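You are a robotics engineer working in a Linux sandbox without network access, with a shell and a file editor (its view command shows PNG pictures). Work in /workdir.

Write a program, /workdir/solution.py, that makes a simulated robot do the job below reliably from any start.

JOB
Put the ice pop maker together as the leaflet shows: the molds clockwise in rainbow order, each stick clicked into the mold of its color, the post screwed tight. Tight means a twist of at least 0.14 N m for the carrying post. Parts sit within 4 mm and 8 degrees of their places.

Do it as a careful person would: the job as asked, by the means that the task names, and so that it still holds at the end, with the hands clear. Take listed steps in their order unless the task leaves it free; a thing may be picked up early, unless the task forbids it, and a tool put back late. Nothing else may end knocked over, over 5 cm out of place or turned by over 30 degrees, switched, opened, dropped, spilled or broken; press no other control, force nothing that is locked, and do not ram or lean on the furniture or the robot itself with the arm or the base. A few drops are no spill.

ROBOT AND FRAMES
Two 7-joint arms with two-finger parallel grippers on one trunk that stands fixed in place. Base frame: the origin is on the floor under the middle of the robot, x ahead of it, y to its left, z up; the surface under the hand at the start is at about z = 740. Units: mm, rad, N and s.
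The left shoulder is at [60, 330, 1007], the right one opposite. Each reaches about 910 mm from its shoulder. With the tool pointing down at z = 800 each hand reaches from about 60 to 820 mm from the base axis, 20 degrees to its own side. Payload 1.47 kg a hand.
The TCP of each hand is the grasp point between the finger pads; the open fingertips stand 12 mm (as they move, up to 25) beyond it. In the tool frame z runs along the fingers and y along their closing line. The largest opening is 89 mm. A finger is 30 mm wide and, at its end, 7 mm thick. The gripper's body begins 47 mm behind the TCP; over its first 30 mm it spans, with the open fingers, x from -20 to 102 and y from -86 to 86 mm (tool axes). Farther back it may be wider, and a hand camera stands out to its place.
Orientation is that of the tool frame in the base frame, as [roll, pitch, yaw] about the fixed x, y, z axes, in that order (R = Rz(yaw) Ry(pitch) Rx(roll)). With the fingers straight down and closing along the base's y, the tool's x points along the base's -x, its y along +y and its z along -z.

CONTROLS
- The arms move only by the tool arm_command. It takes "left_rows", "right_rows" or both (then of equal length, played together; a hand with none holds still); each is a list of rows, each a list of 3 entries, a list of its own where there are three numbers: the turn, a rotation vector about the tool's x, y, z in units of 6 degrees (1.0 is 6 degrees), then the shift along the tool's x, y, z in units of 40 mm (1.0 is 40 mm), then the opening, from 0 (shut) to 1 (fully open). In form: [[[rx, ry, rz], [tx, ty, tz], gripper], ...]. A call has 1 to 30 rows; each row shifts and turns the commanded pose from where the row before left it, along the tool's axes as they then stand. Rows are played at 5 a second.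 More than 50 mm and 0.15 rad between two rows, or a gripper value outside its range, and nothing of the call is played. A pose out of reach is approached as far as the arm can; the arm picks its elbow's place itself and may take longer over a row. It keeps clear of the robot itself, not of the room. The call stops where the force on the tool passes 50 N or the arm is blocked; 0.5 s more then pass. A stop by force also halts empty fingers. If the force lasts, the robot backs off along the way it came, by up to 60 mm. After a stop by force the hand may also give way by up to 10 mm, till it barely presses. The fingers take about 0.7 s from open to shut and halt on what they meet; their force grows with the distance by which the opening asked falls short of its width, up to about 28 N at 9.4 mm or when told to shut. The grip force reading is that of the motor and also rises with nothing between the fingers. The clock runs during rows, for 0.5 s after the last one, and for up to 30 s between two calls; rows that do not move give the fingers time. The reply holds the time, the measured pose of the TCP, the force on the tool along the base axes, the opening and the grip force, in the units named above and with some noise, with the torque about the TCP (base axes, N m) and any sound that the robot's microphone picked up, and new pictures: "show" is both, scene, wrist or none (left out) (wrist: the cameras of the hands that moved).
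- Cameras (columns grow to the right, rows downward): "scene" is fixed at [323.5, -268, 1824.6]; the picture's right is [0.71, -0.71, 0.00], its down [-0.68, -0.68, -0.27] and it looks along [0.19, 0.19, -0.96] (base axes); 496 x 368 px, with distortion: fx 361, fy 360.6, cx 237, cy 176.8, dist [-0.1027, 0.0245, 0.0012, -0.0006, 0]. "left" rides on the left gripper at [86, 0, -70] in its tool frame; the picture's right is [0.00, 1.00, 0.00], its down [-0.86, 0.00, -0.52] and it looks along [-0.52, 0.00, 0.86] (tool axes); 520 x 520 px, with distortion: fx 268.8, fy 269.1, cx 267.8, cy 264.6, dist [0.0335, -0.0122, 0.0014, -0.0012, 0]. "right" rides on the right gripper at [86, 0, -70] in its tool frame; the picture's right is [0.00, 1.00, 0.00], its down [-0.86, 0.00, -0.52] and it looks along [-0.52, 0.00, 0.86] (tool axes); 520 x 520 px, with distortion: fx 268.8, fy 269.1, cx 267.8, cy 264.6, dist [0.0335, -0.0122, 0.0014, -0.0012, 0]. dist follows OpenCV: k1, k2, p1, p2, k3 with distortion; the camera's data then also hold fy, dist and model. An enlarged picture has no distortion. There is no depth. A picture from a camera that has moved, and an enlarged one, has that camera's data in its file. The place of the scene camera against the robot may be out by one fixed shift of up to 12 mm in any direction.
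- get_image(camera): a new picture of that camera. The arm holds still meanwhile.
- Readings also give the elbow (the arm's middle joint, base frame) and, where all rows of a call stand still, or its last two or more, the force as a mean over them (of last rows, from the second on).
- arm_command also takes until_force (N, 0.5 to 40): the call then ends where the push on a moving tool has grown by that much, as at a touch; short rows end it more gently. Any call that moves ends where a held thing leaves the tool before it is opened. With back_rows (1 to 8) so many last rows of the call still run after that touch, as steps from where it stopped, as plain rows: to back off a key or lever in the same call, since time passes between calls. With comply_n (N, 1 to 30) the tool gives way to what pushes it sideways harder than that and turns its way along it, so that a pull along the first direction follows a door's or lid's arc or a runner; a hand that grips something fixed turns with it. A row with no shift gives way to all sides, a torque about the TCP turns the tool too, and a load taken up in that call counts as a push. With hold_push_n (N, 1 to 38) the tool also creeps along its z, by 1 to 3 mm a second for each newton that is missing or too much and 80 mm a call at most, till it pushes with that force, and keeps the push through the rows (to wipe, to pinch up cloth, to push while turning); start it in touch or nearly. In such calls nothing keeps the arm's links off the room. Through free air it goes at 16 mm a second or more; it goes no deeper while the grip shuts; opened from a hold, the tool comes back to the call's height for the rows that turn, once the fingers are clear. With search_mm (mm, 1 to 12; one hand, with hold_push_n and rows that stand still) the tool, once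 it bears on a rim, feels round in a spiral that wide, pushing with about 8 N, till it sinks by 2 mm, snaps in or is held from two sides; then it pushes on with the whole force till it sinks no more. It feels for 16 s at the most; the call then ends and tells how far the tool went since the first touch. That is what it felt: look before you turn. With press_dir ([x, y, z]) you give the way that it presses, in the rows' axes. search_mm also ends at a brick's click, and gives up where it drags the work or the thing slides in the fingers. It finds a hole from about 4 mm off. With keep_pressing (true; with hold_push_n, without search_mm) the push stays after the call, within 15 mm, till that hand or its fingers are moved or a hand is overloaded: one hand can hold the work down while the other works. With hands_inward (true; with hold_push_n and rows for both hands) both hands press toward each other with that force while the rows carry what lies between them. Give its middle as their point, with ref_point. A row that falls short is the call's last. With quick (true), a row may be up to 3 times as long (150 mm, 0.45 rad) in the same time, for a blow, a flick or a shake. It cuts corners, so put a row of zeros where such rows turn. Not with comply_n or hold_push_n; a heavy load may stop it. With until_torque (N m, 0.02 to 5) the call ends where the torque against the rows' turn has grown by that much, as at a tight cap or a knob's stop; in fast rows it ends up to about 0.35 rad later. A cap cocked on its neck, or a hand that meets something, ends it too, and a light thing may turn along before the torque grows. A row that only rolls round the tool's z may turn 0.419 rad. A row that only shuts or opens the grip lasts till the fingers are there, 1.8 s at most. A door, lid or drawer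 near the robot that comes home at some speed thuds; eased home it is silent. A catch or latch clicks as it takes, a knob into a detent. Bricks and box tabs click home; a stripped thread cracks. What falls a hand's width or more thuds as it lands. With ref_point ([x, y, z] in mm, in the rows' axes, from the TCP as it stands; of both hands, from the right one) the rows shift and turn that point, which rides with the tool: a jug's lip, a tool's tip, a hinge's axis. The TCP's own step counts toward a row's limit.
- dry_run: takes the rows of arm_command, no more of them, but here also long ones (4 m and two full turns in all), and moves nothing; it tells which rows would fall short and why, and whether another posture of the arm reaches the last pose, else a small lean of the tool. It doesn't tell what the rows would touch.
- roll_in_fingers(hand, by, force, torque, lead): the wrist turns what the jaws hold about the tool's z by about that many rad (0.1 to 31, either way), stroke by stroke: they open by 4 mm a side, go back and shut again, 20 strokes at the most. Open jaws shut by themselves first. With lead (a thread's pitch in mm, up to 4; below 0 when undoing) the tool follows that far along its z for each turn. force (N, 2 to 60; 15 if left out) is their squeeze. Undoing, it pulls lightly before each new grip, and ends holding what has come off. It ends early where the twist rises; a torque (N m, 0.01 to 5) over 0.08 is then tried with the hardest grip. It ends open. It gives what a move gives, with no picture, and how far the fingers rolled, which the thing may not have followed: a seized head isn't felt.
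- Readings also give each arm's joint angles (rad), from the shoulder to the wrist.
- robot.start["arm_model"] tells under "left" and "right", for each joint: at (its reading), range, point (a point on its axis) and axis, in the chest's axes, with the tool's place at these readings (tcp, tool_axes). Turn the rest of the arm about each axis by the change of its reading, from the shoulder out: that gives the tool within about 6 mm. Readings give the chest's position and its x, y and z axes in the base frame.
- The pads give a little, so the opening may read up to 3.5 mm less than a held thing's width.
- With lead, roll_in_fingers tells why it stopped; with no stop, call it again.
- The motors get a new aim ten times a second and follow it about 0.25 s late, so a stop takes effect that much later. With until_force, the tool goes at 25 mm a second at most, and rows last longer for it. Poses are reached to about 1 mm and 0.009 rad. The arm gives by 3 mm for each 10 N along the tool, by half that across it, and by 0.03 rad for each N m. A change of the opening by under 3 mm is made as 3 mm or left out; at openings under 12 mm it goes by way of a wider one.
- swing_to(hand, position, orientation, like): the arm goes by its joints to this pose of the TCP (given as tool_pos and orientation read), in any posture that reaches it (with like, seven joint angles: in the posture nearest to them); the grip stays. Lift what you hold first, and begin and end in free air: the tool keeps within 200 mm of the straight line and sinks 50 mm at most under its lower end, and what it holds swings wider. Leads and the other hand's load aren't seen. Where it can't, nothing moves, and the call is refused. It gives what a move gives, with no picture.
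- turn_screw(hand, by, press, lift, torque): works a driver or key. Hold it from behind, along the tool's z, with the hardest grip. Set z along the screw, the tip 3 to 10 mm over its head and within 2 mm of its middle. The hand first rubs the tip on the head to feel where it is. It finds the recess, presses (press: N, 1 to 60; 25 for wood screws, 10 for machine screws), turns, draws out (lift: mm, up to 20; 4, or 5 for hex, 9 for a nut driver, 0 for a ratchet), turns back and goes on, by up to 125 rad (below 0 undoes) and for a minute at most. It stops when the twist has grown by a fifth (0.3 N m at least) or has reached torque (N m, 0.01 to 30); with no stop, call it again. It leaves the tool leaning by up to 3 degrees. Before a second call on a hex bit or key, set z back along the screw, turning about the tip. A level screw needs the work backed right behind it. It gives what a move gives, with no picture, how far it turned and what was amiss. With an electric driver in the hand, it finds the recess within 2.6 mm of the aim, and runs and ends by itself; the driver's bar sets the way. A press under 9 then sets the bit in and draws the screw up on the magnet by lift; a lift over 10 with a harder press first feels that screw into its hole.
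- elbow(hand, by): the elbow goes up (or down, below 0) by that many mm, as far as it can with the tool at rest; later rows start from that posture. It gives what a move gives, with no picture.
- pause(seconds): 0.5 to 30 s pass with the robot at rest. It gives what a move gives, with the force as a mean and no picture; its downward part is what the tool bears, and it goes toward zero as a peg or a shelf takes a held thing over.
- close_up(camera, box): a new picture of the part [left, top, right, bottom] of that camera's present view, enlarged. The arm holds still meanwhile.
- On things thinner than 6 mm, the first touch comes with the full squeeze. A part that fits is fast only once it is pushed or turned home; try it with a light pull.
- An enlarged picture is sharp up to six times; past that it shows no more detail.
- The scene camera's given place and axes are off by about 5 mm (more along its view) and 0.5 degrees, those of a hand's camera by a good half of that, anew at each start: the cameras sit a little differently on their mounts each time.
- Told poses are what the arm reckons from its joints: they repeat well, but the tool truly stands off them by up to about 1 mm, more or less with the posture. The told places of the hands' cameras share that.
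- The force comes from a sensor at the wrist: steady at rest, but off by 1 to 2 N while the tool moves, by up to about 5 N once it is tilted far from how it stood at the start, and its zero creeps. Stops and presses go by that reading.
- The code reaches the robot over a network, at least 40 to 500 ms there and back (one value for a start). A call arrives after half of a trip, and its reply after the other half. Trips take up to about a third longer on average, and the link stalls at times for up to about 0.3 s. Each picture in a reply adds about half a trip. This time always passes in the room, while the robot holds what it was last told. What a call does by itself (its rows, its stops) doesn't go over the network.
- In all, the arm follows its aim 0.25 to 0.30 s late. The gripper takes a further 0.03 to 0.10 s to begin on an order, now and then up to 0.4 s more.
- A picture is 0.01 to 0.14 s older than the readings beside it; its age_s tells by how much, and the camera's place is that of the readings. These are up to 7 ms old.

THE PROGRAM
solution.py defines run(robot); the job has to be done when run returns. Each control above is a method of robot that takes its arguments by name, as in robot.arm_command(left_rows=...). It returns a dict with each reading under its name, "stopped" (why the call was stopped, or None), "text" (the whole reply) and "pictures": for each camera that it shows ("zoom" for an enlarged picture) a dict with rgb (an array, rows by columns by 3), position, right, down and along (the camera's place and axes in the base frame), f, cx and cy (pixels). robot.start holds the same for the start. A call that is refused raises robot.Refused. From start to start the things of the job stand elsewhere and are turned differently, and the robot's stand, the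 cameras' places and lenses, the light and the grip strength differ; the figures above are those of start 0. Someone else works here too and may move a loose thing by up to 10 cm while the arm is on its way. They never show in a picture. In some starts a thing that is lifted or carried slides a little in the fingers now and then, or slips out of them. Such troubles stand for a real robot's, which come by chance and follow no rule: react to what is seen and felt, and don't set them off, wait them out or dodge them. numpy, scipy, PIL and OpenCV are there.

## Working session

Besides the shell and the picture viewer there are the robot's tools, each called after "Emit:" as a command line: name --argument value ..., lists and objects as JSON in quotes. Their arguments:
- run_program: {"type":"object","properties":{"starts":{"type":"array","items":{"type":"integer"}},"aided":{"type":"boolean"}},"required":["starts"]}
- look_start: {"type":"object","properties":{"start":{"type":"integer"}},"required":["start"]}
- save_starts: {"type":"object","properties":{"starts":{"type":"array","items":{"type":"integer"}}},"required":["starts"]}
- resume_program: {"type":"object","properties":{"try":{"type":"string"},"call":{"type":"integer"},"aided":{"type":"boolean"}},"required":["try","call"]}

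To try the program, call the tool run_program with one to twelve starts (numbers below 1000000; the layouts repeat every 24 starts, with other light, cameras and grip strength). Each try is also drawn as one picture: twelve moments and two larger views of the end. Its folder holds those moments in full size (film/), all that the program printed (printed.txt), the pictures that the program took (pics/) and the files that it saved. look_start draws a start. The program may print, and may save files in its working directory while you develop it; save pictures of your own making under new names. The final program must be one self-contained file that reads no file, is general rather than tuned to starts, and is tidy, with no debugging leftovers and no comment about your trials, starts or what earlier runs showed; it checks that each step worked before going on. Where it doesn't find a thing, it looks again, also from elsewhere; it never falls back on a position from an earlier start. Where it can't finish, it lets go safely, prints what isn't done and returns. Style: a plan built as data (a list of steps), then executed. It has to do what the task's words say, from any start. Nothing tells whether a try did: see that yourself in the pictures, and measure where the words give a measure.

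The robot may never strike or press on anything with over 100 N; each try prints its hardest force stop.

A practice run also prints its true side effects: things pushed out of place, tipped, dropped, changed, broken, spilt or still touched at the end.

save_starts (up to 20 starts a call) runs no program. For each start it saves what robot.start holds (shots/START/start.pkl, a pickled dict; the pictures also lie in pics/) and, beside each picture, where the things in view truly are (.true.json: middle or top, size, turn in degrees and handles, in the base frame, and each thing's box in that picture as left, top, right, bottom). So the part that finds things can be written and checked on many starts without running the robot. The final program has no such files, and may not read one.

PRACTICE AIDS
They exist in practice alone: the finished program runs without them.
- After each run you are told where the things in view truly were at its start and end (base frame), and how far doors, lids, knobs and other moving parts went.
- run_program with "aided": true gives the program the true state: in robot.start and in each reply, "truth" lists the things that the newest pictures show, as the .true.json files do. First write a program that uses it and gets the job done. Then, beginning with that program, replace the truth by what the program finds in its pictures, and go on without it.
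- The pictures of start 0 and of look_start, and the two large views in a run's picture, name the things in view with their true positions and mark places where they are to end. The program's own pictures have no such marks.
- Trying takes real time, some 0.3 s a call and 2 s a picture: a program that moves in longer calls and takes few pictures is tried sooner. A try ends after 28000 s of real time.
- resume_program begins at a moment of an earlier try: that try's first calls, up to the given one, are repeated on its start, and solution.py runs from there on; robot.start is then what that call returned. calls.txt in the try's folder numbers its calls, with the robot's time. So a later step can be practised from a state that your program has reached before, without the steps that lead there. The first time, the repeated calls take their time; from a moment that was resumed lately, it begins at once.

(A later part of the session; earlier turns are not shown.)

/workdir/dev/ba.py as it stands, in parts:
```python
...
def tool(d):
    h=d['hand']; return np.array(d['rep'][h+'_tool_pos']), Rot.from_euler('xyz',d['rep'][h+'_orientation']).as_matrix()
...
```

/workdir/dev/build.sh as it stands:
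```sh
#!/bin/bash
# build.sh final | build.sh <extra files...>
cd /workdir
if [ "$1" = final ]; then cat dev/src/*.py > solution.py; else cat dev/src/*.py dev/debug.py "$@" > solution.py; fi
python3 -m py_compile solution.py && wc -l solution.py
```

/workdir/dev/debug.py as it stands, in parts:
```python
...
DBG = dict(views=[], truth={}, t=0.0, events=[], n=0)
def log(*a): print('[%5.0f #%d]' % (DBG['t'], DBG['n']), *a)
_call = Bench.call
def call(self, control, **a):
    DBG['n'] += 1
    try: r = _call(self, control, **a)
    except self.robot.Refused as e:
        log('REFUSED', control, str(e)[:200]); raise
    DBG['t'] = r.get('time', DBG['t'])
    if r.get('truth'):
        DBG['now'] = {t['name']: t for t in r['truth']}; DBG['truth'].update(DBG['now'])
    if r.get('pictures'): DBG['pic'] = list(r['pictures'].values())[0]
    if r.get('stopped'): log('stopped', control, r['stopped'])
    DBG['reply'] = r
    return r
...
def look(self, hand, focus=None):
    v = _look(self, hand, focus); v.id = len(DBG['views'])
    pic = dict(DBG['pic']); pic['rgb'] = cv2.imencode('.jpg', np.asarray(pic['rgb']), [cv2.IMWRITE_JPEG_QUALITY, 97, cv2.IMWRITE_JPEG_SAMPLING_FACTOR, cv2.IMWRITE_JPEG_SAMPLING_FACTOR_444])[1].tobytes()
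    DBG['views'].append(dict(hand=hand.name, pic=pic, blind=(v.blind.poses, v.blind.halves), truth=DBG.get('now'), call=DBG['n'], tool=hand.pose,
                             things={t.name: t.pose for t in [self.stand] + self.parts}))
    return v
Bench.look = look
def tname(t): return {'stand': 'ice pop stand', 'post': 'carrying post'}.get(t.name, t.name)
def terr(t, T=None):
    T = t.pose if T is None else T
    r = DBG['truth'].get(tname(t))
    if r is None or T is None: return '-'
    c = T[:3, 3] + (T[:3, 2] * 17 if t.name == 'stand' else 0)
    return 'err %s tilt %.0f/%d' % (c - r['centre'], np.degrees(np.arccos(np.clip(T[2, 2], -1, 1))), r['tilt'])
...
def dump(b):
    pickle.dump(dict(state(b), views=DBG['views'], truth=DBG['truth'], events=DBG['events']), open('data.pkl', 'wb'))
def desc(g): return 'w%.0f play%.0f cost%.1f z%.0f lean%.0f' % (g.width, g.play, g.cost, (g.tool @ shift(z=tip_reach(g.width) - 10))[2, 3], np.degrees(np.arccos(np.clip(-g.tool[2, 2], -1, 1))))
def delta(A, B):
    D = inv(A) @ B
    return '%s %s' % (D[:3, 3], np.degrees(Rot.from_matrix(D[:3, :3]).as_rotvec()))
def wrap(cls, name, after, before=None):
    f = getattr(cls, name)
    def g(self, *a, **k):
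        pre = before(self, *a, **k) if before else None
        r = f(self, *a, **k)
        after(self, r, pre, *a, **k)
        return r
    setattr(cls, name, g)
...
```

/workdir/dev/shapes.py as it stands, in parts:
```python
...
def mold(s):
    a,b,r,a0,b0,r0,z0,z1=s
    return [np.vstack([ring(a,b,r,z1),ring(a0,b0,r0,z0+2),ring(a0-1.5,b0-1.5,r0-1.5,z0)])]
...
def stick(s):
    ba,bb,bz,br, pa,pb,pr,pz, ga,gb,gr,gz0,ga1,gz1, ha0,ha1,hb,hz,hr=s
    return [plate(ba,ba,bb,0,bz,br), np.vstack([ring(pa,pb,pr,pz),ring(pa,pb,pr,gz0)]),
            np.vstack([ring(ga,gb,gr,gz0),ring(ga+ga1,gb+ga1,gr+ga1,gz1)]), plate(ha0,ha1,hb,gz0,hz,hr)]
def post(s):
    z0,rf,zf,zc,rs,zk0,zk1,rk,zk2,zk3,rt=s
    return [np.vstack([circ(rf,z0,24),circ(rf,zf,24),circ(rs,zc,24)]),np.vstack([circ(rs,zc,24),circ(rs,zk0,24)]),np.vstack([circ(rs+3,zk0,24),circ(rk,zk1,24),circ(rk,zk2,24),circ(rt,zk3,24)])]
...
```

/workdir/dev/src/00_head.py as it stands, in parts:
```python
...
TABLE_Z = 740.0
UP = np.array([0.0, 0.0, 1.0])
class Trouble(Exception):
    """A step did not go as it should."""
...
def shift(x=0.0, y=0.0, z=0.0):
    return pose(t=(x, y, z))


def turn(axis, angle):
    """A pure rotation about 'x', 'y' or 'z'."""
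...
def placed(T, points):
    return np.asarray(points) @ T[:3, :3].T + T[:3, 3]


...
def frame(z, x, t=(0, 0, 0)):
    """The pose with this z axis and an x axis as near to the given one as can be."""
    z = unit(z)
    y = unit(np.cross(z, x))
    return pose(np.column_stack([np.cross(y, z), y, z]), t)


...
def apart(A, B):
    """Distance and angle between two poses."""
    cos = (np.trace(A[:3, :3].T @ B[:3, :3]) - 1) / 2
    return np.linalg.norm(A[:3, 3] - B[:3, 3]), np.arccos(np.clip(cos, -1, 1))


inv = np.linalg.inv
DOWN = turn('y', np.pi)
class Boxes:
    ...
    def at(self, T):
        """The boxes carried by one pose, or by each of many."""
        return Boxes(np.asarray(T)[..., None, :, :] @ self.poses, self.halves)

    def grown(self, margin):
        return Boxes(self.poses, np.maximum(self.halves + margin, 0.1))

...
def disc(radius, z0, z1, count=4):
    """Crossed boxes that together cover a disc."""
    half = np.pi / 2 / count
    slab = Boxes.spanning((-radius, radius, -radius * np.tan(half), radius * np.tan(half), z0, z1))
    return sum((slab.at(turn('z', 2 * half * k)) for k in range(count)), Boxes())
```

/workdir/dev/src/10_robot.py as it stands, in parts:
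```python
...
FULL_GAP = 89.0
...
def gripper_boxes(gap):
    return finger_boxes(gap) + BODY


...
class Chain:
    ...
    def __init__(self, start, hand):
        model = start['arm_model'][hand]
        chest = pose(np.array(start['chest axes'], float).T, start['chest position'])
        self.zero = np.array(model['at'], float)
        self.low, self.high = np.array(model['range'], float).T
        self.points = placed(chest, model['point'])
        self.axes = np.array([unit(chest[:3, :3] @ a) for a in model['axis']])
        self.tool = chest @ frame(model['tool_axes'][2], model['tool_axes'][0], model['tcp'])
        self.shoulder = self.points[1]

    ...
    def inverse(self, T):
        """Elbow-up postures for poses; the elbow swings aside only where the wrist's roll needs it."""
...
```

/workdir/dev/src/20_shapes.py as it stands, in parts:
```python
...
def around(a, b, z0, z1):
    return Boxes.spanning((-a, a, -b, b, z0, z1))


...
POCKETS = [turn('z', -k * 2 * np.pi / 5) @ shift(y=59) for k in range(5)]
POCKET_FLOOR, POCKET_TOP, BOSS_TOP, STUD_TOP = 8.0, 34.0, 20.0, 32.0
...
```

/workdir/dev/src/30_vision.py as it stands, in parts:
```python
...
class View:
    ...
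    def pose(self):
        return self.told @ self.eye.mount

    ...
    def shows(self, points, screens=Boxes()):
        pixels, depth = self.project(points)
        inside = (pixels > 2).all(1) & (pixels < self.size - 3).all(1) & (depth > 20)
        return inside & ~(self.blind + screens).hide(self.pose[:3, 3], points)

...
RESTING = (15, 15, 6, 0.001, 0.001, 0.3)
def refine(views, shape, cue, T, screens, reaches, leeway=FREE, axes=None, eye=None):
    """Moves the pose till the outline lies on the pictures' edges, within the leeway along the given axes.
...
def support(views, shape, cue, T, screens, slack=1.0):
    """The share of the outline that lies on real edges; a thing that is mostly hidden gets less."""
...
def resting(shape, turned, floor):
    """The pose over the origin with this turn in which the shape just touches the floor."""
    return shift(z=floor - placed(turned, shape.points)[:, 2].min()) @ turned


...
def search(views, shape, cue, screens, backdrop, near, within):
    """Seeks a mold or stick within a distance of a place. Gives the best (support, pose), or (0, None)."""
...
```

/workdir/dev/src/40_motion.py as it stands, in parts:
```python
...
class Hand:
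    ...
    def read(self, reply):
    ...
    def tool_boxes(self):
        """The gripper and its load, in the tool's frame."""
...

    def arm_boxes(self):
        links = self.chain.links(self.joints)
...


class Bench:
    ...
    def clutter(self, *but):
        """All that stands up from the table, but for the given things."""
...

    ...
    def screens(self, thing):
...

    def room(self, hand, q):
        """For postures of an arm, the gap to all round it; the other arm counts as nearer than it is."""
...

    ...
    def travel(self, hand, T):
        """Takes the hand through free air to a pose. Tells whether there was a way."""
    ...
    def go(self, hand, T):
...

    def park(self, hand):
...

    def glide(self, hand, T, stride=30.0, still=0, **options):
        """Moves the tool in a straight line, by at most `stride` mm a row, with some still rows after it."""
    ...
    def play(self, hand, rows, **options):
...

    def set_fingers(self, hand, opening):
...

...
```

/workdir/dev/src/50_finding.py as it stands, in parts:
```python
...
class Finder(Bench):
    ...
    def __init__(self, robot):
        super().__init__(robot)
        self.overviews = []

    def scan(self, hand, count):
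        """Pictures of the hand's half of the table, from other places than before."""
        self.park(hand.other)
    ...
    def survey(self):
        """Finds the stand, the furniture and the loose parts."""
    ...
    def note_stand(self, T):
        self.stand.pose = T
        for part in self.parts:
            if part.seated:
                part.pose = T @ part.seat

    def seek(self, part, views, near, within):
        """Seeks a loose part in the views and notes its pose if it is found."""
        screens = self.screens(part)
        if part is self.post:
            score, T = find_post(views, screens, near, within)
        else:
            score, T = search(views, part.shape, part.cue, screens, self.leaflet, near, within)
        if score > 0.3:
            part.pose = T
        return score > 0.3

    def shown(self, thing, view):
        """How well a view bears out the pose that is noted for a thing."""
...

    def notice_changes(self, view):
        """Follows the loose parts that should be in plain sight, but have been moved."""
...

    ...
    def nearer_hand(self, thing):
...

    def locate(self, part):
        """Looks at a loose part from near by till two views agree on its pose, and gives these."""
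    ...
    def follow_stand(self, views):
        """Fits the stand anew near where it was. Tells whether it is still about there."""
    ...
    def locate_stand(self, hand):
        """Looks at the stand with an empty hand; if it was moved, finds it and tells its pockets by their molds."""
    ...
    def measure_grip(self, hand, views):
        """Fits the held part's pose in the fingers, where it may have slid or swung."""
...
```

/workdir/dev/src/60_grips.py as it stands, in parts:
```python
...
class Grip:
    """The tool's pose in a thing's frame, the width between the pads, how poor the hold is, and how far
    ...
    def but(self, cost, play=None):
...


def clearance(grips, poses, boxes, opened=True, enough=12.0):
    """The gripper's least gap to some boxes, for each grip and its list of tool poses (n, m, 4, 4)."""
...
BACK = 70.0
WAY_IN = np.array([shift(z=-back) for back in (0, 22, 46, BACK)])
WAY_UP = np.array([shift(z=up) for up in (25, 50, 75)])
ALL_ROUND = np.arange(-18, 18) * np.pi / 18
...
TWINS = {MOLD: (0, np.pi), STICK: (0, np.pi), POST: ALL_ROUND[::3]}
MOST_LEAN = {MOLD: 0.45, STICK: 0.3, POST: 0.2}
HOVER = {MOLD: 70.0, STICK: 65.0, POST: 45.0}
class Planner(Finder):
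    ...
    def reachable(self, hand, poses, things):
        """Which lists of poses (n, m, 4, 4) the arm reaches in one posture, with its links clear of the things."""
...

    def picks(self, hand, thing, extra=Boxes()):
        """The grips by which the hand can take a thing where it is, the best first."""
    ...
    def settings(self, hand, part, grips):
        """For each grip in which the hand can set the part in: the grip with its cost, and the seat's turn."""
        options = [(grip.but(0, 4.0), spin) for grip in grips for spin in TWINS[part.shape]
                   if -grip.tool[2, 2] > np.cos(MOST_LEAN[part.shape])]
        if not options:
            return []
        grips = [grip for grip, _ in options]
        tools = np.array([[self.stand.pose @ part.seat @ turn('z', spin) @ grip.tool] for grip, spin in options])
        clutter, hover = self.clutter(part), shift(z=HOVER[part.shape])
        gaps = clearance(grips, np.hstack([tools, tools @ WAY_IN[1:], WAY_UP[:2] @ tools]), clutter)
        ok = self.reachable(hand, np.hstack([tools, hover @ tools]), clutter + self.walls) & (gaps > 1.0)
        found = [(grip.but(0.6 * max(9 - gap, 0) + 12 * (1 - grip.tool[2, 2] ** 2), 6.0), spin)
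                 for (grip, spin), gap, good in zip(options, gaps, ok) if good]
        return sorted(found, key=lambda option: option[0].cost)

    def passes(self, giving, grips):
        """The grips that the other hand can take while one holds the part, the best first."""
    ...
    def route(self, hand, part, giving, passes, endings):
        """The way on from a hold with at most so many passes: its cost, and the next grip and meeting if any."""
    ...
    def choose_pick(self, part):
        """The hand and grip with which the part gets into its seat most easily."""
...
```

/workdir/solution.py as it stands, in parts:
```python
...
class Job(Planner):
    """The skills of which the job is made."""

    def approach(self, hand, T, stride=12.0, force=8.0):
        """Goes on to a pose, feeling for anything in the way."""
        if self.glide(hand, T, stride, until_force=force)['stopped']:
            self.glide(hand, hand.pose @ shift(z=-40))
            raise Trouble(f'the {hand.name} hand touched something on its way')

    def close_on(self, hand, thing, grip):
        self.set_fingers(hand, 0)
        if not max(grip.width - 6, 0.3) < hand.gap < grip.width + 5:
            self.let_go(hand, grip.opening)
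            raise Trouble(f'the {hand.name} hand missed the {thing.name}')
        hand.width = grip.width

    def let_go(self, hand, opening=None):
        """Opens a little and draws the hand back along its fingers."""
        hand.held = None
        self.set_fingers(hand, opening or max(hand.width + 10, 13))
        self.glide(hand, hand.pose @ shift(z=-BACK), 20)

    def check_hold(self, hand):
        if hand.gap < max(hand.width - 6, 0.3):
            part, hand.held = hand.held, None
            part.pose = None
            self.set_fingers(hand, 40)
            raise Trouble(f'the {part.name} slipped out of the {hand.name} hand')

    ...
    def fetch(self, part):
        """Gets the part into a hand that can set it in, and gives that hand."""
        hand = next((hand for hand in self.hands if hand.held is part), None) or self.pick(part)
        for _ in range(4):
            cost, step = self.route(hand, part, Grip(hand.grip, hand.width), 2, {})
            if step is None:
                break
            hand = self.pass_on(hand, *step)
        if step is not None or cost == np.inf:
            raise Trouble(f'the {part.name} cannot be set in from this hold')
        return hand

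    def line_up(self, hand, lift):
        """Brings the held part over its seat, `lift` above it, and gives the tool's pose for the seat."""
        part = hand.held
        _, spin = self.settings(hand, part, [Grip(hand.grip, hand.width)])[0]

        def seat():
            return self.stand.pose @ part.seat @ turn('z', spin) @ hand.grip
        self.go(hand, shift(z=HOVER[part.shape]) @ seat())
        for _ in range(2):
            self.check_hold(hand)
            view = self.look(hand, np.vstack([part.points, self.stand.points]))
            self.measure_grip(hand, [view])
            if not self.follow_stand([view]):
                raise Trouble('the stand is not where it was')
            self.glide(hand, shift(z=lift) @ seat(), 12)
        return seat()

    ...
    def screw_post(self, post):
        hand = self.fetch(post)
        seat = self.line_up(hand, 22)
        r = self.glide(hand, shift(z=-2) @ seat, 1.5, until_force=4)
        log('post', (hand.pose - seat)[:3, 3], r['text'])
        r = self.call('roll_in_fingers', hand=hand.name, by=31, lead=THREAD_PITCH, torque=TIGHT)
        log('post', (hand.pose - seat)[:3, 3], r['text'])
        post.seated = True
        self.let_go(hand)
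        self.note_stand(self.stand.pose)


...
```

View /workdir/runs/009_start3/film.png

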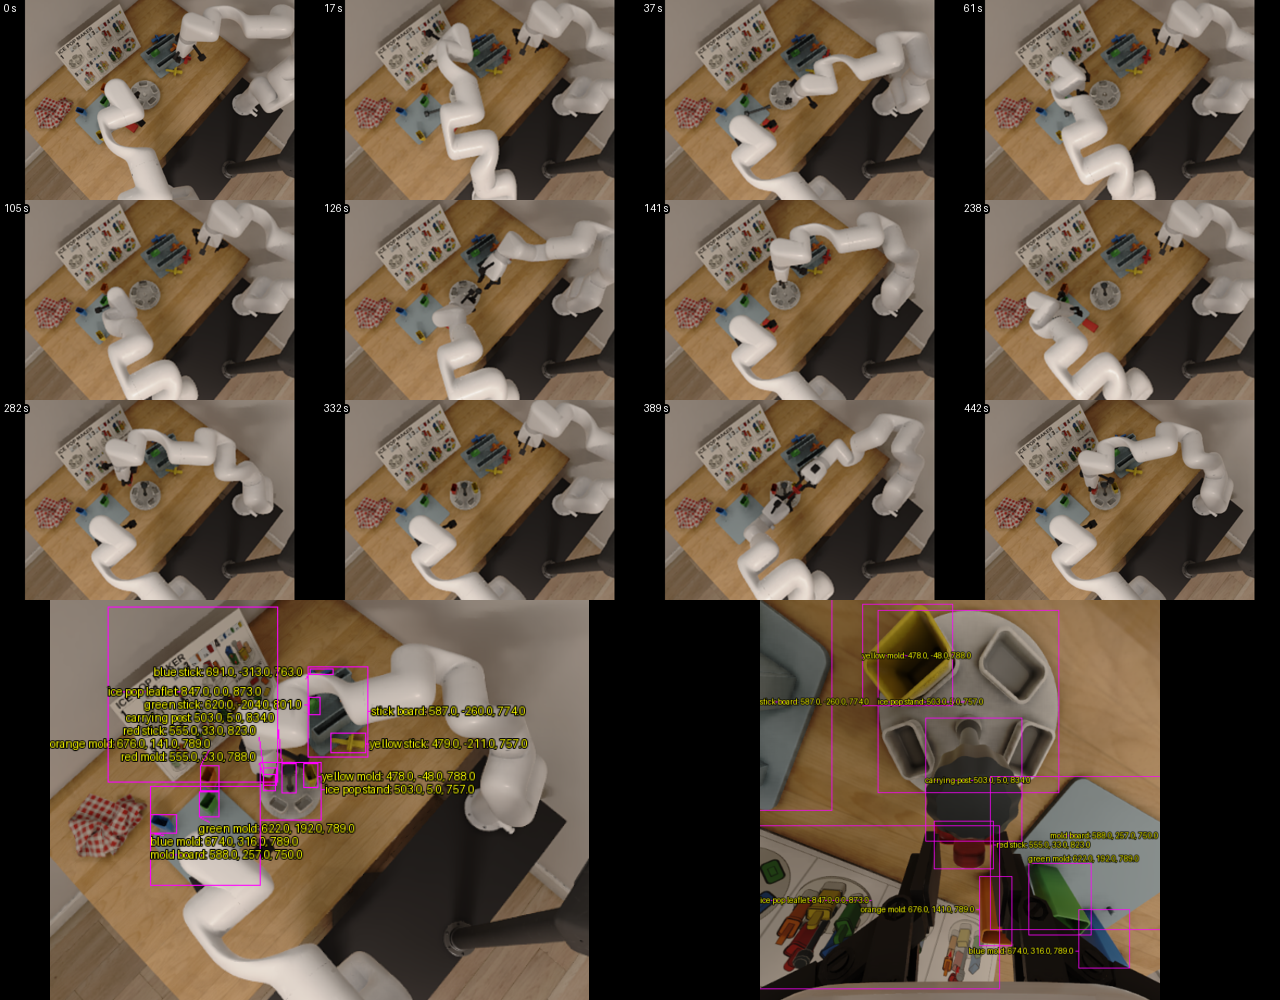

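```bash
cd /workdir && python3 - <<'EOF'
p='dev/src/60_grips.py'; s=open(p).read()
s=s.replace('''        """For each grip in which the hand can set the part in: the grip with its cost, and the seat's turn."""
        options = [(grip.but(0, 4.0), spin) for grip in grips for spin in TWINS[part.shape]
                   if -grip.tool[2, 2] > np.cos(MOST_LEAN[part.shape])]
''','''        """The grips in which the hand can set the part in, camera outward, each with the part's turn in its seat."""
        options = [(grip.but(0, 4.0), spin) for grip in grips for spin in TWINS[part.shape]
                   if -grip.tool[2, 2] > np.cos(MOST_LEAN[part.shape])
                   and (part is self.post or (turn('z', spin) @ grip.tool)[1, 0] > 0.8)]
''')
s=s.replace('''        found = [(grip.but(0.6 * max(9 - gap, 0) + 12 * (1 - grip.tool[2, 2] ** 2), 6.0), spin)
                 for (grip, spin), gap, good in zip(options, gaps, ok) if good]
''','''        rolls = np.abs(hand.chain.inverse(tools)[0][:, 6]) * (part is self.post)
        found = [(grip.but(0.6 * max(9 - gap, 0) + 12 * (1 - grip.tool[2, 2] ** 2) + 0.1 * roll, 6.0), spin)
                 for (grip, spin), gap, roll, good in zip(options, gaps, rolls, ok) if good]
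''')
s=s.replace("clutter, hover = self.clutter(part), shift(z=HOVER[part.shape])","clutter, hover = self.clutter(part), shift(z=HOVER[part.shape])\n        if hand.other.held is self.stand:\n            clutter += hand.other.arm_boxes()")
s+='''
    def stand_spots(self):
        """Places to which the stand can slide, with the place where it is; the best for both hands first."""
        here = self.stand.pose
        moves = np.array([np.eye(4)] + [shift(x - here[0, 3], y) for x in range(430, 680, 20) for y in range(-120, 121, 15)])
        riders = [part for part in self.parts if part.seated]
        things = self.clutter(self.stand, *riders)
        body = disc(87, 0, POCKET_TOP, 6).at(here)
        gaps = [body.at(pose(t=share * move[:3, 3])[None] if False else np.array([pose(t=share * m[:3, 3]) for m in moves])).gap(
            things + self.plates + self.cloth, 10) for share in np.linspace(0, 1, 9)]
        moves = moves[np.min(gaps, axis=0) > min(gaps[0][0] - 0.5, 4)]
        work = np.array([pocket @ frame((0, -0.15, -1), (0, 1, 0), (0, 0, z)) for pocket in POCKETS for z in (95, 200)])
        missed = sum((~hand.chain.inverse(moves[:, None] @ here @ work)[1]).reshape(len(moves), -1).sum(1) for hand in self.hands)
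        lengths = np.linalg.norm(moves[:, :3, 3], axis=1)
        costs = 2 * missed + 1.5 * (lengths > 0) + lengths / 150 + (60 - body.at(moves).gap(things, 60)) / 30
        return moves[np.argsort(costs)]
'''
s=s.replace("""        gaps = [body.at(pose(t=share * move[:3, 3])[None] if False else np.array([pose(t=share * m[:3, 3]) for m in moves])).gap(
            things + self.plates + self.cloth, 10) for share in np.linspace(0, 1, 9)]
""","""        gaps = [body.at(np.eye(4) + share * (moves - np.eye(4))).gap(things + self.plates + self.cloth, 10)
                for share in np.linspace(0, 1, 9)]
""")
s=s.replace('"""Places to which the stand can slide, with the place where it is; the best for both hands first."""','"""The free shifts of the stand, and no shift at all; first the one that suits both hands best."""').replace("def stand_spots","def stand_moves")
s+='''
    def free_spot(self, hand):
        """A tool pose in which the held part is as low as can be on a bare piece of the table."""
        part, load = hand.held, hand.tool_boxes()
        turns = [turn('z', yaw) @ turn('y', tilt) @ DOWN @ turn('z', roll) for yaw in ALL_ROUND[::6]
                 for tilt in (0, 0.4, 0.8, 1.1) for roll in ALL_ROUND[::9]]
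        turns.append(pose(hand.pose[:3, :3]))
        options = []
        for R in turns:
            low = resting(part.shape, R @ inv(hand.grip), TABLE_Z) @ hand.grip
            low[2, 3] += max(3 - gripper_boxes(hand.gap + 10).at(shift(500) @ low).gap(self.table)[0], 0)
            height = (low @ inv(hand.grip))[2, 3]
            options += [(height + abs(y - hand.side * 200) / 30, shift(x, y) @ low) for x in (400, 460, 520) for y in range(-400, 401, 80)]
        tools = np.array([T for _, T in sorted(options, key=lambda option: option[0])])[:, None]
        things = self.clutter(part) + self.plates + self.cloth + self.walls
        tools = tools[load.at(tools[:, 0]).gap(things, 50) > 45]
        for T in tools[self.reachable(hand, np.hstack([tools, shift(z=60) @ tools]), things), 0]:
            return T
        raise Trouble(f'there is no room to put the {part.name} down')
'''
open(p,'w').write(s)
p='dev/src/50_finding.py'; s=open(p).read()
s=s.replace("""        self.stand.pose = T
        for part in self.parts:
""","""        self.stand.pose = T
        for hand in self.hands:
            if hand.held is self.stand:
                hand.grip = inv(T) @ hand.pose
        for part in self.parts:
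""")
s=s.replace("""            score, T = search(views, part.shape, part.cue, screens, self.leaflet, near, within)
""","""            mates = [t.boxes for t in self.parts if t.cue == part.cue and t is not part and t.pose is not None]
            score, T = search(views, part.shape, part.cue, screens, sum(mates, self.leaflet + self.cloth.grown(-8)), near, within)
""")
s=s.replace("""        views = []
        for _ in range(5):
            ring =""","""        views = []
        self.park(hand.other)
        for _ in range(5):
            ring =""")
s+='''
    def check_seat(self, part, views):
        """Fits a part that was set in. It counts as seated only if it is seen close to its seat."""
        place = self.stand.pose @ part.seat
        leeway = (4, 4, 4, 0.06, 0.06, 0.001 if part is self.post else 0.1)
        T = refine(views, part.shape, part.cue, place, self.screens(part), (6, 4, 2, 1.5), leeway)
        distance, angle = apart(T, place)
        part.seated = bool(support(views, part.shape, part.cue, T, self.screens(part)) > 0.3 and distance < 3.5 and angle < 0.12)
        part.pose = place if part.seated else T
        return part.seated
'''
open(p,'w').write(s)
EOF
cat > dev/src/70_job.py <<'EOF'


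# ---------------------------------------------------------------- handling the things

THREAD_PITCH, TIGHT, CLICK_FORCE = 1.5, 0.2, 40.0
WRIST_SWEEP = disc(80, 150, 215) + disc(135, 205, 290) + disc(80, 290, 520) + around(18, 18, 0, 170)


class Job(Planner):
    """The skills of which the job is made."""

    def __init__(self, robot):
        super().__init__(robot)
        self.stand_in_doubt = True

    def approach(self, hand, T):
        """Goes on to a pose, feeling for anything in the way."""
        if self.glide(hand, T, 6, until_force=8)['stopped']:
            self.glide(hand, hand.pose @ shift(z=-50))
            raise Trouble(f'the {hand.name} hand touched something on its way')

    def close_on(self, hand, thing, grip):
        self.set_fingers(hand, 0)
        if not max(grip.width - 6, 0.3) < hand.gap < grip.width + 5:
            self.let_go(hand, grip.opening)
            raise Trouble(f'the {hand.name} hand missed the {thing.name}')
        hand.held, hand.grip, hand.width = thing, inv(thing.pose) @ hand.pose, grip.width

    def let_go(self, hand, opening=None):
        """Opens a little and draws the hand back along its fingers."""
        hand.held = None
        self.set_fingers(hand, opening or max(hand.width + 10, 13))
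        self.glide(hand, hand.pose @ shift(z=-BACK), 20)

    def check_hold(self, hand):
        if hand.gap < max(hand.width - 6, 0.3):
            part, hand.held = hand.held, None
            part.pose = None
            raise Trouble(f'the {part.name} slipped out of the {hand.name} hand')

    def take(self, hand, thing, grip, views):
        """Grips a thing where the views showed it, after a last look to see that it is still there."""
        planned = thing.pose
        self.go(hand, planned @ grip.tool @ WAY_IN[-1])
        self.set_fingers(hand, grip.opening)
        view = self.look(hand)
        self.notice_changes(view)
        T = refine([view], thing.shape, thing.cue, planned, self.screens(thing), (8, 5, 3), RESTING, pose(t=planned[:3, 3]))
        in_sight = view.shows(placed(planned, thing.shape.points), self.screens(thing)).mean() > 0.4
        if thing.pose is not planned or in_sight and (apart(T, planned)[0] > 6 or self.shown(thing, view) < 0.2):
            raise Trouble(f'the {thing.name} has been moved')
        self.approach(hand, planned @ grip.tool)
        self.close_on(hand, thing, grip)

    def pick(self, part):
        views = self.locate(part)
        hand, grip = self.choose_pick(part)
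        self.park(hand.other)
        self.take(hand, part, grip, views)
        hand.grip = grip.tool
        self.glide(hand, WAY_UP[-1] @ hand.pose, 15)
        return hand

    def pass_on(self, giver, grip, meeting):
        """Hands a part over in the air and gives the hand that has it then."""
        part, taker = giver.held, giver.other
        self.go(giver, meeting @ giver.grip)
        self.check_hold(giver)
        if not self.travel(taker, part.pose @ grip.tool @ shift(z=-BACK - 30)):
            self.go(taker, part.pose @ grip.tool @ WAY_IN[-1])
        self.set_fingers(taker, max(grip.opening, 60))
        self.check_hold(giver)
        planned = part.pose
        self.measure_grip(giver, [self.look(hand, part.points) for hand in self.hands])
        if apart(planned, part.pose)[0] > 15 or not self.passes(Grip(giver.grip, giver.width), [grip]):
            self.park(taker)
            return giver
        taker.opening = grip.opening
        self.glide(taker, part.pose @ grip.tool @ WAY_IN[-1], still=3)
        self.approach(taker, part.pose @ grip.tool)
        self.close_on(taker, part, grip)
        self.let_go(giver)
        giver.opening = FULL_GAP
        self.glide(giver, giver.pose @ shift(z=-30), still=2)
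        self.check_hold(taker)
        self.measure_grip(taker, [self.look(hand, part.points) for hand in self.hands])
        self.park(giver)
        return taker

    def fetch(self, part):
        """Gets the part into a hand that can set it in, and gives that hand."""
        self.ready_stand()
        hand = next((hand for hand in self.hands if hand.held is part), None) or self.pick(part)
        self.check_hold(hand)
        self.measure_grip(hand, [self.look(hand, part.points)])
        for _ in range(5):
            cost, step = self.route(hand, part, Grip(hand.grip, hand.width), 2, {})
            if step is None:
                break
            hand = self.pass_on(hand, *step)
        if step is not None or cost == np.inf:
            self.put_down(hand)
            raise Trouble(f'the {part.name} could not be set in from that hold')
        return hand

    def put_down(self, hand):
        spot = self.free_spot(hand)
        self.go(hand, shift(z=60) @ spot)
        self.glide(hand, spot, 4, until_force=4)
        self.let_go(hand)

    def ready_stand(self):
        """Makes sure of where the stand is, and slides it to where both hands reach every pocket."""
        if self.stand_in_doubt:
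            free = [hand for hand in self.hands if not hand.held]
            views = self.locate_stand(min(free, key=lambda hand: hand is not self.nearer_hand(self.stand)))
            handle = self.post if self.post.seated else self.stand
            options = [(grip, hand) for hand in free for grip in self.picks(hand, handle)]
            things = self.clutter(self.stand, *[part for part in self.parts if part.seated])
            for move in self.stand_moves():
                if not move[:2, 3].any():
                    break
                path = np.linspace(np.eye(4), move, 8) @ handle.pose
                fit = [(grip, hand) for grip, hand in options
                       if clearance([grip], (path @ grip.tool)[None], things)[0] > 5
                       and self.reachable(hand, np.vstack([path @ grip.tool, path[-1] @ grip.tool @ WAY_IN])[None], things)[0]]
                if fit:
                    grip, hand = min(fit, key=lambda option: option[0].cost)
                    self.slide_stand(hand, handle, grip, move, views)
                    break
            self.stand_in_doubt = False

    def slide_stand(self, hand, handle, grip, move, views):
        before = self.stand.pose
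        self.park(hand.other)
        self.take(hand, handle, grip, views)
        start = hand.pose
        self.glide(hand, shift(z=3 * (handle is self.post)) @ move @ start, 10, until_force=12)
        self.glide(hand, shift(z=start[2, 3] - hand.pose[2, 3]) @ hand.pose)
        self.note_stand(pose(t=(hand.pose - start)[:3, 3] * (1, 1, 0)) @ before)
        self.let_go(hand)
        self.locate_stand(hand)

    def line_up(self, hand, lift):
        """Brings the held part over its seat, `lift` above it, and gives the tool's pose for the seat."""
        part = hand.held
        for _, spin in self.settings(hand, part, [Grip(hand.grip, hand.width)]):
            if self.travel(hand, shift(z=HOVER[part.shape]) @ self.stand.pose @ part.seat @ turn('z', spin) @ hand.grip):
                break
        else:
            raise Trouble(f'the {part.name} cannot be brought over its seat')
        for _ in range(4):
            self.check_hold(hand)
            view = self.look(hand, np.vstack([part.points, self.stand.points]))
            self.measure_grip(hand, [view])
            if not self.follow_stand([view]):
                raise Trouble('the stand is not where it was')
            if (inv(part.seat @ turn('z', spin)) @ part.seat @ turn('z', spin) is None
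                    or not self.settings(hand, part, [Grip(hand.grip, hand.width)])):
                raise Trouble(f'the {part.name} has slid in the fingers')
            seat = self.stand.pose @ part.seat @ turn('z', spin) @ hand.grip
            distance, angle = apart(hand.pose, shift(z=lift) @ seat)
            if distance < 4 and angle < 0.04:
                return seat
            self.glide(hand, shift(z=lift) @ seat, 12)
        raise Trouble(f'the {part.name} does not hold still in the fingers')

    def lower(self, hand, seat, first, last):
        """Lowers the held part till it touches, slowly from `first` down to `last` above its seat. Gives the rest of the way."""
        if not self.glide(hand, shift(z=first) @ seat, 3, until_force=5)['stopped']:
            self.glide(hand, shift(z=last) @ seat, 1.5, until_force=4)
        self.check_hold(hand)
        return (hand.pose - seat)[2, 3]

    def feel_way_in(self, hand, seat):
        """Feels round for the opening, where the part has landed on its rim."""
        down = (hand.pose[:3, :3].T @ -UP).tolist()
        self.play(hand, [[[0, 0, 0], [0, 0, 0]]] * 3, hold_push_n=8, search_mm=4, press_dir=down)
        return (hand.pose - seat)[2, 3]

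    def leave_in_seat(self, hand):
        """Lets go of a part that was set in, and looks whether it sits as it should."""
        part = hand.held
        self.let_go(hand)
        self.set_fingers(hand, 75)
        part.seated = True
        self.note_stand(self.stand.pose)
        views = [self.look(hand, np.vstack([part.points, self.stand.points]))]
        if not (self.follow_stand(views) and self.check_seat(part, views)):
            views = self.locate_stand(hand)
            if not self.check_seat(part, views):
                raise Trouble(f'the {part.name} does not sit in its place')

    def screw_post(self, post):
        hand = self.fetch(post)
        helper = hand.other
        self.park(hand)
        views = self.locate_stand(helper)
        for grip in self.picks(helper, self.stand, WRIST_SWEEP.at(self.stand.pose))[:1]:
            self.take(helper, self.stand, grip, views)
        if helper.held is not self.stand:
            raise Trouble('the stand cannot be held')
        seat = self.line_up(hand, 22)
        seat = shift(*OFFSET) @ seat
        left = self.lower(hand, seat, 15, -2)
        log('post left', left, terr(post))
        if left > 8.5:
            left = self.feel_way_in(hand, seat)
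            log('post searched', left, DBG['reply']['text'].split('chest axes')[1][40:])
        for _ in range(3):
            r = self.call('roll_in_fingers', hand=hand.name, by=31, lead=THREAD_PITCH, torque=TIGHT)
            hand.held = None
            self.look(helper)
            log('post', (hand.pose - seat)[:3, 3], r['text'].split('chest axes')[1][40:], r['right_wrist_torque'], DBG['truth']['carrying post'], DBG['truth']['ice pop stand'])
            if r['stopped']: break
        hand.held = post
        self.let_go(helper)
        self.park(helper)
        self.leave_in_seat(hand)

    def place_mold(self, mold):
        hand = self.fetch(mold)
        seat = self.line_up(hand, 36)
        if self.lower(hand, seat, 5, -5) > 4:
            raise Trouble(f'the {mold.name} caught on its pocket')
        self.leave_in_seat(hand)

    def place_stick(self, stick):
        if not self.molds[self.sticks.index(stick)].seated:
            raise Trouble(f'the mold for the {stick.name} is not in its place')
        hand = self.fetch(stick)
        seat = self.line_up(hand, 30)
        left = self.lower(hand, seat, 10, -8)
        log('stick left', left)
        if left > 4.5:
            raise Trouble(f'the {stick.name} caught on its mold')
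        touch = hand.pose
        for depth in np.arange(3, 30, 1.5):
            reply = self.glide(hand, shift(z=-depth) @ touch, 3, still=1)
            if 'snap' in reply['text'] or hand.force[2] > CLICK_FORCE or reply['stopped']:
                break
        log('stick pressed', depth, hand.force, (hand.pose - seat)[:3, 3], 'snap' in reply['text'])
        self.glide(hand, shift(z=1) @ hand.pose)
        if 'snap' not in reply['text']:
            raise Trouble(f'the {stick.name} did not click')
        self.leave_in_seat(hand)

    def recover(self):
        """After a trouble: lets go of the stand, sees what is still held, and gets the hands into free air."""
        self.stand_in_doubt = True
        for hand in self.hands:
            if hand.held is self.stand or hand.held and hand.held.seated:
                self.let_go(hand)
            elif hand.held and hand.gap < max(hand.width - 6, 0.3):
                hand.held.pose, hand.held = None, None
            if self.room(hand, hand.joints)[0] < 10:
                self.glide(hand, shift(z=60) @ hand.pose if hand.held else hand.pose @ shift(z=-50), 15)
        for hand in sorted(self.hands, key=lambda hand: hand.held is not None):
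            self.travel(hand, hand.rest)
EOF
python3 - <<'EOF'
p='/workdir/dev/src/70_job.py'; s=open(p).read()
s=s.replace("""            if (inv(part.seat @ turn('z', spin)) @ part.seat @ turn('z', spin) is None
                    or not self.settings(hand, part, [Grip(hand.grip, hand.width)])):
""","""            if not self.settings(hand, part, [Grip(hand.grip, hand.width)]):
""")
open(p,'w').write(s)
EOF
cat >> dev/debug.py <<'EOF'
def _cs(s, r, pre, p, V):
    place = s.stand.pose @ p.seat
    T = refine(V, p.shape, p.cue, place, s.screens(p), (6, 4, 2, 1.5), (4, 4, 4, 0.06, 0.06, 0.001 if p is s.post else 0.1))
    log('seat', p.name, r, [v.id for v in V], '%.2f' % support(V, p.shape, p.cue, T, s.screens(p)), delta(place, T), terr(p, place))
wrap(Finder, 'check_seat', _cs)
wrap(Job, 'slide_stand', lambda *a: None, lambda s, h, hd, g, m, V: log('slide', h.name, hd.name, desc(g), m[:3, 3]))
wrap(Job, 'lower', lambda s, r, pre, h, *a: log('lowered', '%.1f' % r, h.force))
wrap(Job, 'put_down', lambda *a: None, lambda s, h: log('PUT DOWN', h.held.name))
EOF
cat > dev/main_test.py <<'EOF'
def run(robot):
    global OFFSET
    b = Job(robot)
    OFFSET = (2.5, 0, 0) if robot.start['left_tool_pos'][0] * 10 % 2 < 1 else (0, 0, 0)
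    try:
        b.survey()
        log('offset', OFFSET)
        for f, p in [(b.screw_post, b.post)]:
            for _ in range(2):
                try: f(p); break
                except Trouble as e:
                    log('TROUBLE', e); b.recover()
    except Exception: print(traceback.format_exc()[-900:])
    dump(b); open('log.txt', 'w').write('\n'.join(DBG['log']))
EOF
python3 - <<'EOF'
p='/workdir/dev/debug.py'; s=open(p).read()
s=s.replace("def log(*a): print('[%5.0f #%d]' % (DBG['t'], DBG['n']), *a)","DBG['log'] = []\ndef log(*a): DBG['log'].append(' '.join(str(x) for x in ('[%4.0f #%d]' % (DBG['t'], DBG['n']),) + a))")
s=s.replace("log('stopped', control, r['stopped'])","log('stopped', control, r['stopped'].replace('the force on the tool changed by as much as was asked; the commanded pose now lies on the row\\'s line, as far along as the tool got', 'touch'))")
open(p,'w').write(s)
EOF
dev/build.sh dev/main_test.py; python3 - <<'EOF'
import json
for n in range(24):
    d=json.load(open(f'/workdir/shots/{n}/pics/000_scene.true.json'))
    print(n,[t['centre'][:2] for t in d['things'] if 'stand' in t['name']],end='; ')
EOF
```

```text
1675 solution.py
0 [[557.0, -66.0]]; 1 [[575.0, -75.0]]; 2 [[613.0, -42.0]]; 3 [[506.0, 5.0]]; 4 [[648.0, -117.0]]; 5 [[652.0, 63.0]]; 6 [[528.0, -35.0]]; 7 [[509.0, 2.0]]; 8 [[635.0, -8.0]]; 9 [[636.0, -101.0]]; 10 [[645.0, 10.0]]; 11 [[538.0, 52.0]]; 12 [[584.0, 44.0]]; 13 [[635.0, -87.0]]; 14 [[685.0, -29.0]]; 15 [[651.0, 62.0]]; 16 [[519.0, 91.0]]; 17 [[660.0, -114.0]]; 18 [[537.0, -41.0]]; 19 [[658.0, 106.0]]; 20 [[566.0, 69.0]]; 21 [[542.0, -2.0]]; 22 [[585.0, 34.0]]; 23 [[696.0, -43.0]]; 
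```

Emit:
run_program --starts '[0,5,17,23]' --aided true

```text
start 0: the program ran to its end; ended at 214 s after 90 calls; force stops 0; side effects: pop handle is still touched; picture: runs/010_start0/film.png
truly, at the start (base frame, mm): ice pop stand middle [557.0, -66.0, 757.0], turned 28.0 degrees; red mold middle [623.0, 294.0, 789.0], turned 47.0 degrees; orange mold middle [711.0, 93.0, 789.0], turned 97.0 degrees; yellow mold middle [553.0, 309.0, 789.0], turned -15.0 degrees; green mold middle [653.0, 122.0, 789.0], turned -142.0 degrees; blue mold middle [585.0, 228.0, 789.0], turned 159.0 degrees; red stick middle [521.0, -337.0, 757.0], turned -141.0 degrees; orange stick middle [755.0, -439.0, 760.0], turned 125.0 degrees; yellow stick middle [555.0, -419.0, 765.0], turned -144.0 degrees; green stick middle [738.0, -337.0, 765.0], turned -25.0 degrees; blue stick middle [653.0, -431.0, 765.0], turned -140.0 degrees; carrying post middle [753.0, 199.0, 759.0], turned 18.0 degrees; stick board middle [643.0, -328.0, 774.0], turned -93.0 degrees; mold board middle [638.0, 207.0, 750.0], turned -90.0 degrees
truly, at the end (base frame, mm): ice pop stand middle [530.0, -37.0, 757.0], turned 27.0 degrees; red mold middle [623.0, 294.0, 789.0], turned 47.0 degrees; orange mold middle [711.0, 93.0, 789.0], turned 97.0 degrees; yellow mold middle [553.0, 309.0, 789.0], turned -15.0 degrees; green mold middle [653.0, 122.0, 789.0], turned -142.0 degrees; blue mold middle [585.0, 228.0, 789.0], turned 159.0 degrees; red stick middle [521.0, -337.0, 757.0], turned -141.0 degrees; orange stick middle [755.0, -439.0, 760.0], turned 125.0 degrees; yellow stick middle [555.0, -419.0, 765.0], turned -144.0 degrees; green stick middle [738.0, -337.0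, 765.0], turned -25.0 degrees; blue stick middle [653.0, -431.0, 765.0], turned -140.0 degrees; carrying post middle [379.0, -297.0, 984.0], turned -64.0 degrees; stick board middle [643.0, -328.0, 774.0], turned -93.0 degrees; mold board middle [638.0, 207.0, 750.0], turned -90.0 degrees

start 5: the program ran to its end; ended at 162 s after 67 calls; force stops 0; side effects: none; picture: runs/010_start5/film.png
truly, at the start (base frame, mm): ice pop stand middle [652.0, 63.0, 757.0], turned -95.0 degrees; red mold middle [638.0, 307.0, 789.0], turned 119.0 degrees; orange mold middle [686.0, 202.0, 789.0], turned 109.0 degrees; yellow mold middle [716.0, 388.0, 789.0], turned -169.0 degrees; green mold middle [640.0, 496.0, 752.0], turned 3.0 degrees; blue mold middle [818.0, 153.0, 752.0], turned -136.0 degrees; red stick middle [565.0, -208.0, 758.0], turned 57.0 degrees; orange stick middle [689.0, -102.0, 765.0], turned -31.0 degrees; yellow stick middle [638.0, -203.0, 803.0], turned -90.0 degrees; green stick middle [659.0, -345.0, 762.0], turned -73.0 degrees; blue stick middle [779.0, -228.0, 765.0], turned 0.0 degrees; carrying post middle [839.0, 399.0, 754.0], turned 4.0 degrees; stick board middle [688.0, -203.0, 774.0], turned -90.0 degrees; mold board middle [693.0, 307.0, 750.0], turned -89.0 degrees
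truly, at the end (base frame, mm): ice pop stand middle [531.0, 48.0, 757.0], turned -95.0 degrees; red mold middle [638.0, 307.0, 789.0], turned 119.0 degrees; orange mold middle [686.0, 202.0, 789.0], turned 109.0 degrees; yellow mold middle [716.0, 388.0, 789.0], turned -169.0 degrees; green mold middle [640.0, 496.0, 752.0], turned 3.0 degrees; blue mold middle [818.0, 153.0, 752.0], turned -136.0 degrees; red stick middle [565.0, -208.0, 758.0], turned 57.0 degrees; orange stick middle [689.0, -102.0, 765.0], turned -31.0 degrees; yellow stick middle [638.0, -203.0, 803.0], turned -90.0 degrees; green stick middle [659.0, -345.0, 762.0], turned -73.0 degrees; blue stick middle [779.0, -228.0, 765.0], turned 0.0 degrees; carrying post middle [839.0, 399.0, 754.0], turned 4.0 degrees; stick board middle [688.0, -203.0, 774.0], turned -90.0 degrees; mold board middle [693.0, 307.0, 750.0], turned -89.0 degrees

start 17: the program ran to its end; ended at 192 s after 90 calls; force stops 0; side effects: pop handle is still touched; picture: runs/010_start17/film.png
truly, at the start (base frame, mm): ice pop stand middle [660.0, -114.0, 757.0], turned -82.0 degrees; red mold middle [727.0, 107.0, 789.0], turned -145.0 degrees; orange mold middle [594.0, 113.0, 789.0], turned 49.0 degrees; yellow mold middle [619.0, 196.0, 789.0], turned 9.0 degrees; green mold middle [628.0, 252.0, 789.0], turned -173.0 degrees; blue mold middle [689.0, 311.0, 761.0], turned -76.0 degrees; red stick middle [588.0, -421.0, 803.0], turned -90.0 degrees; orange stick middle [766.0, -398.0, 760.0], turned 11.0 degrees; yellow stick middle [508.0, -323.0, 757.0], turned 87.0 degrees; green stick middle [588.0, -285.0, 803.0], turned -90.0 degrees; blue stick middle [713.0, -483.0, 757.0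], turned -32.0 degrees; carrying post middle [748.0, 180.0, 758.0], turned -62.0 degrees; mold board middle [642.0, 134.0, 750.0], turned -86.0 degrees; stick board middle [638.0, -353.0, 774.0], turned -90.0 degrees
truly, at the end (base frame, mm): ice pop stand middle [490.0, -84.0, 757.0], turned -82.0 degrees; red mold middle [727.0, 107.0, 789.0], turned -145.0 degrees; orange mold middle [594.0, 114.0, 789.0], turned 51.0 degrees; yellow mold middle [619.0, 196.0, 789.0], turned 9.0 degrees; green mold middle [628.0, 252.0, 789.0], turned -173.0 degrees; blue mold middle [689.0, 311.0, 761.0], turned -76.0 degrees; red stick middle [588.0, -421.0, 803.0], turned -90.0 degrees; orange stick middle [766.0, -398.0, 760.0], turned 11.0 degrees; yellow stick middle [508.0, -323.0, 757.0], turned 87.0 degrees; green stick middle [588.0, -285.0, 803.0], turned -90.0 degrees; blue stick middle [713.0, -483.0, 757.0], turned -32.0 degrees; carrying post middle [379.0, -300.0, 986.0], turned -153.0 degrees; stick board middle [638.0, -353.0, 774.0], turned -90.0 degrees; mold board middle [642.0, 134.0, 750.0], turned -86.0 degrees

start 23: the program ran to its end; ended at 274 s after 122 calls; force stops 0; side effects: pop handle is still touched; picture: runs/010_start23/film.png
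truly, at the start (base frame, mm): ice pop stand middle [696.0, -43.0, 757.0], turned -9.0 degrees; red mold middle [680.0, 208.0, 789.0], turned -134.0 degrees; orange mold middle [523.0, 156.0, 752.0], turned -111.0 degrees; yellow mold middle [823.0, 225.0, 752.0], turned -87.0 degrees; green mold middle [732.0, 282.0, 789.0], turned -142.0 degrees; blue mold middle [592.0, 197.0, 789.0], turned 82.0 degrees; red stick middle [565.0, -405.0, 757.0], turned -51.0 degrees; orange stick middle [791.0, -223.0, 765.0], turned -27.0 degrees; yellow stick middle [564.0, -328.0, 765.0], turned 166.0 degrees; green stick middle [588.0, -221.0, 765.0], turned 154.0 degrees; blue stick middle [681.0, -423.0, 765.0], turned -97.0 degrees; carrying post middle [667.0, 361.0, 758.0], turned 85.0 degrees; stick board middle [688.0, -303.0, 774.0], turned -90.0 degrees
truly, at the end (base frame, mm): ice pop stand middle [531.0, -27.0, 757.0], turned -8.0 degrees; red mold middle [680.0, 208.0, 789.0], turned -134.0 degrees; orange mold middle [523.0, 156.0, 752.0], turned -111.0 degrees; yellow mold middle [823.0, 225.0, 752.0], turned -87.0 degrees; green mold middle [732.0, 282.0, 789.0], turned -142.0 degrees; blue mold middle [592.0, 197.0, 789.0], turned 82.0 degrees; red stick middle [565.0, -405.0, 757.0], turned -51.0 degrees; orange stick middle [791.0, -223.0, 765.0], turned -27.0 degrees; yellow stick middle [564.0, -328.0, 765.0], turned 166.0 degrees; green stick middle [588.0, -221.0, 765.0], turned 154.0 degrees; blue stick middle [681.0, -423.0, 765.0], turned -97.0 degrees; carrying post middle [380.0, 299.0, 986.0], turned 126.0 degrees; stick board middle [688.0, -303.0, 774.0], turned -90.0 degrees; mold board middle [672.0, 233.0, 750.0], turned -79.0 degrees
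```

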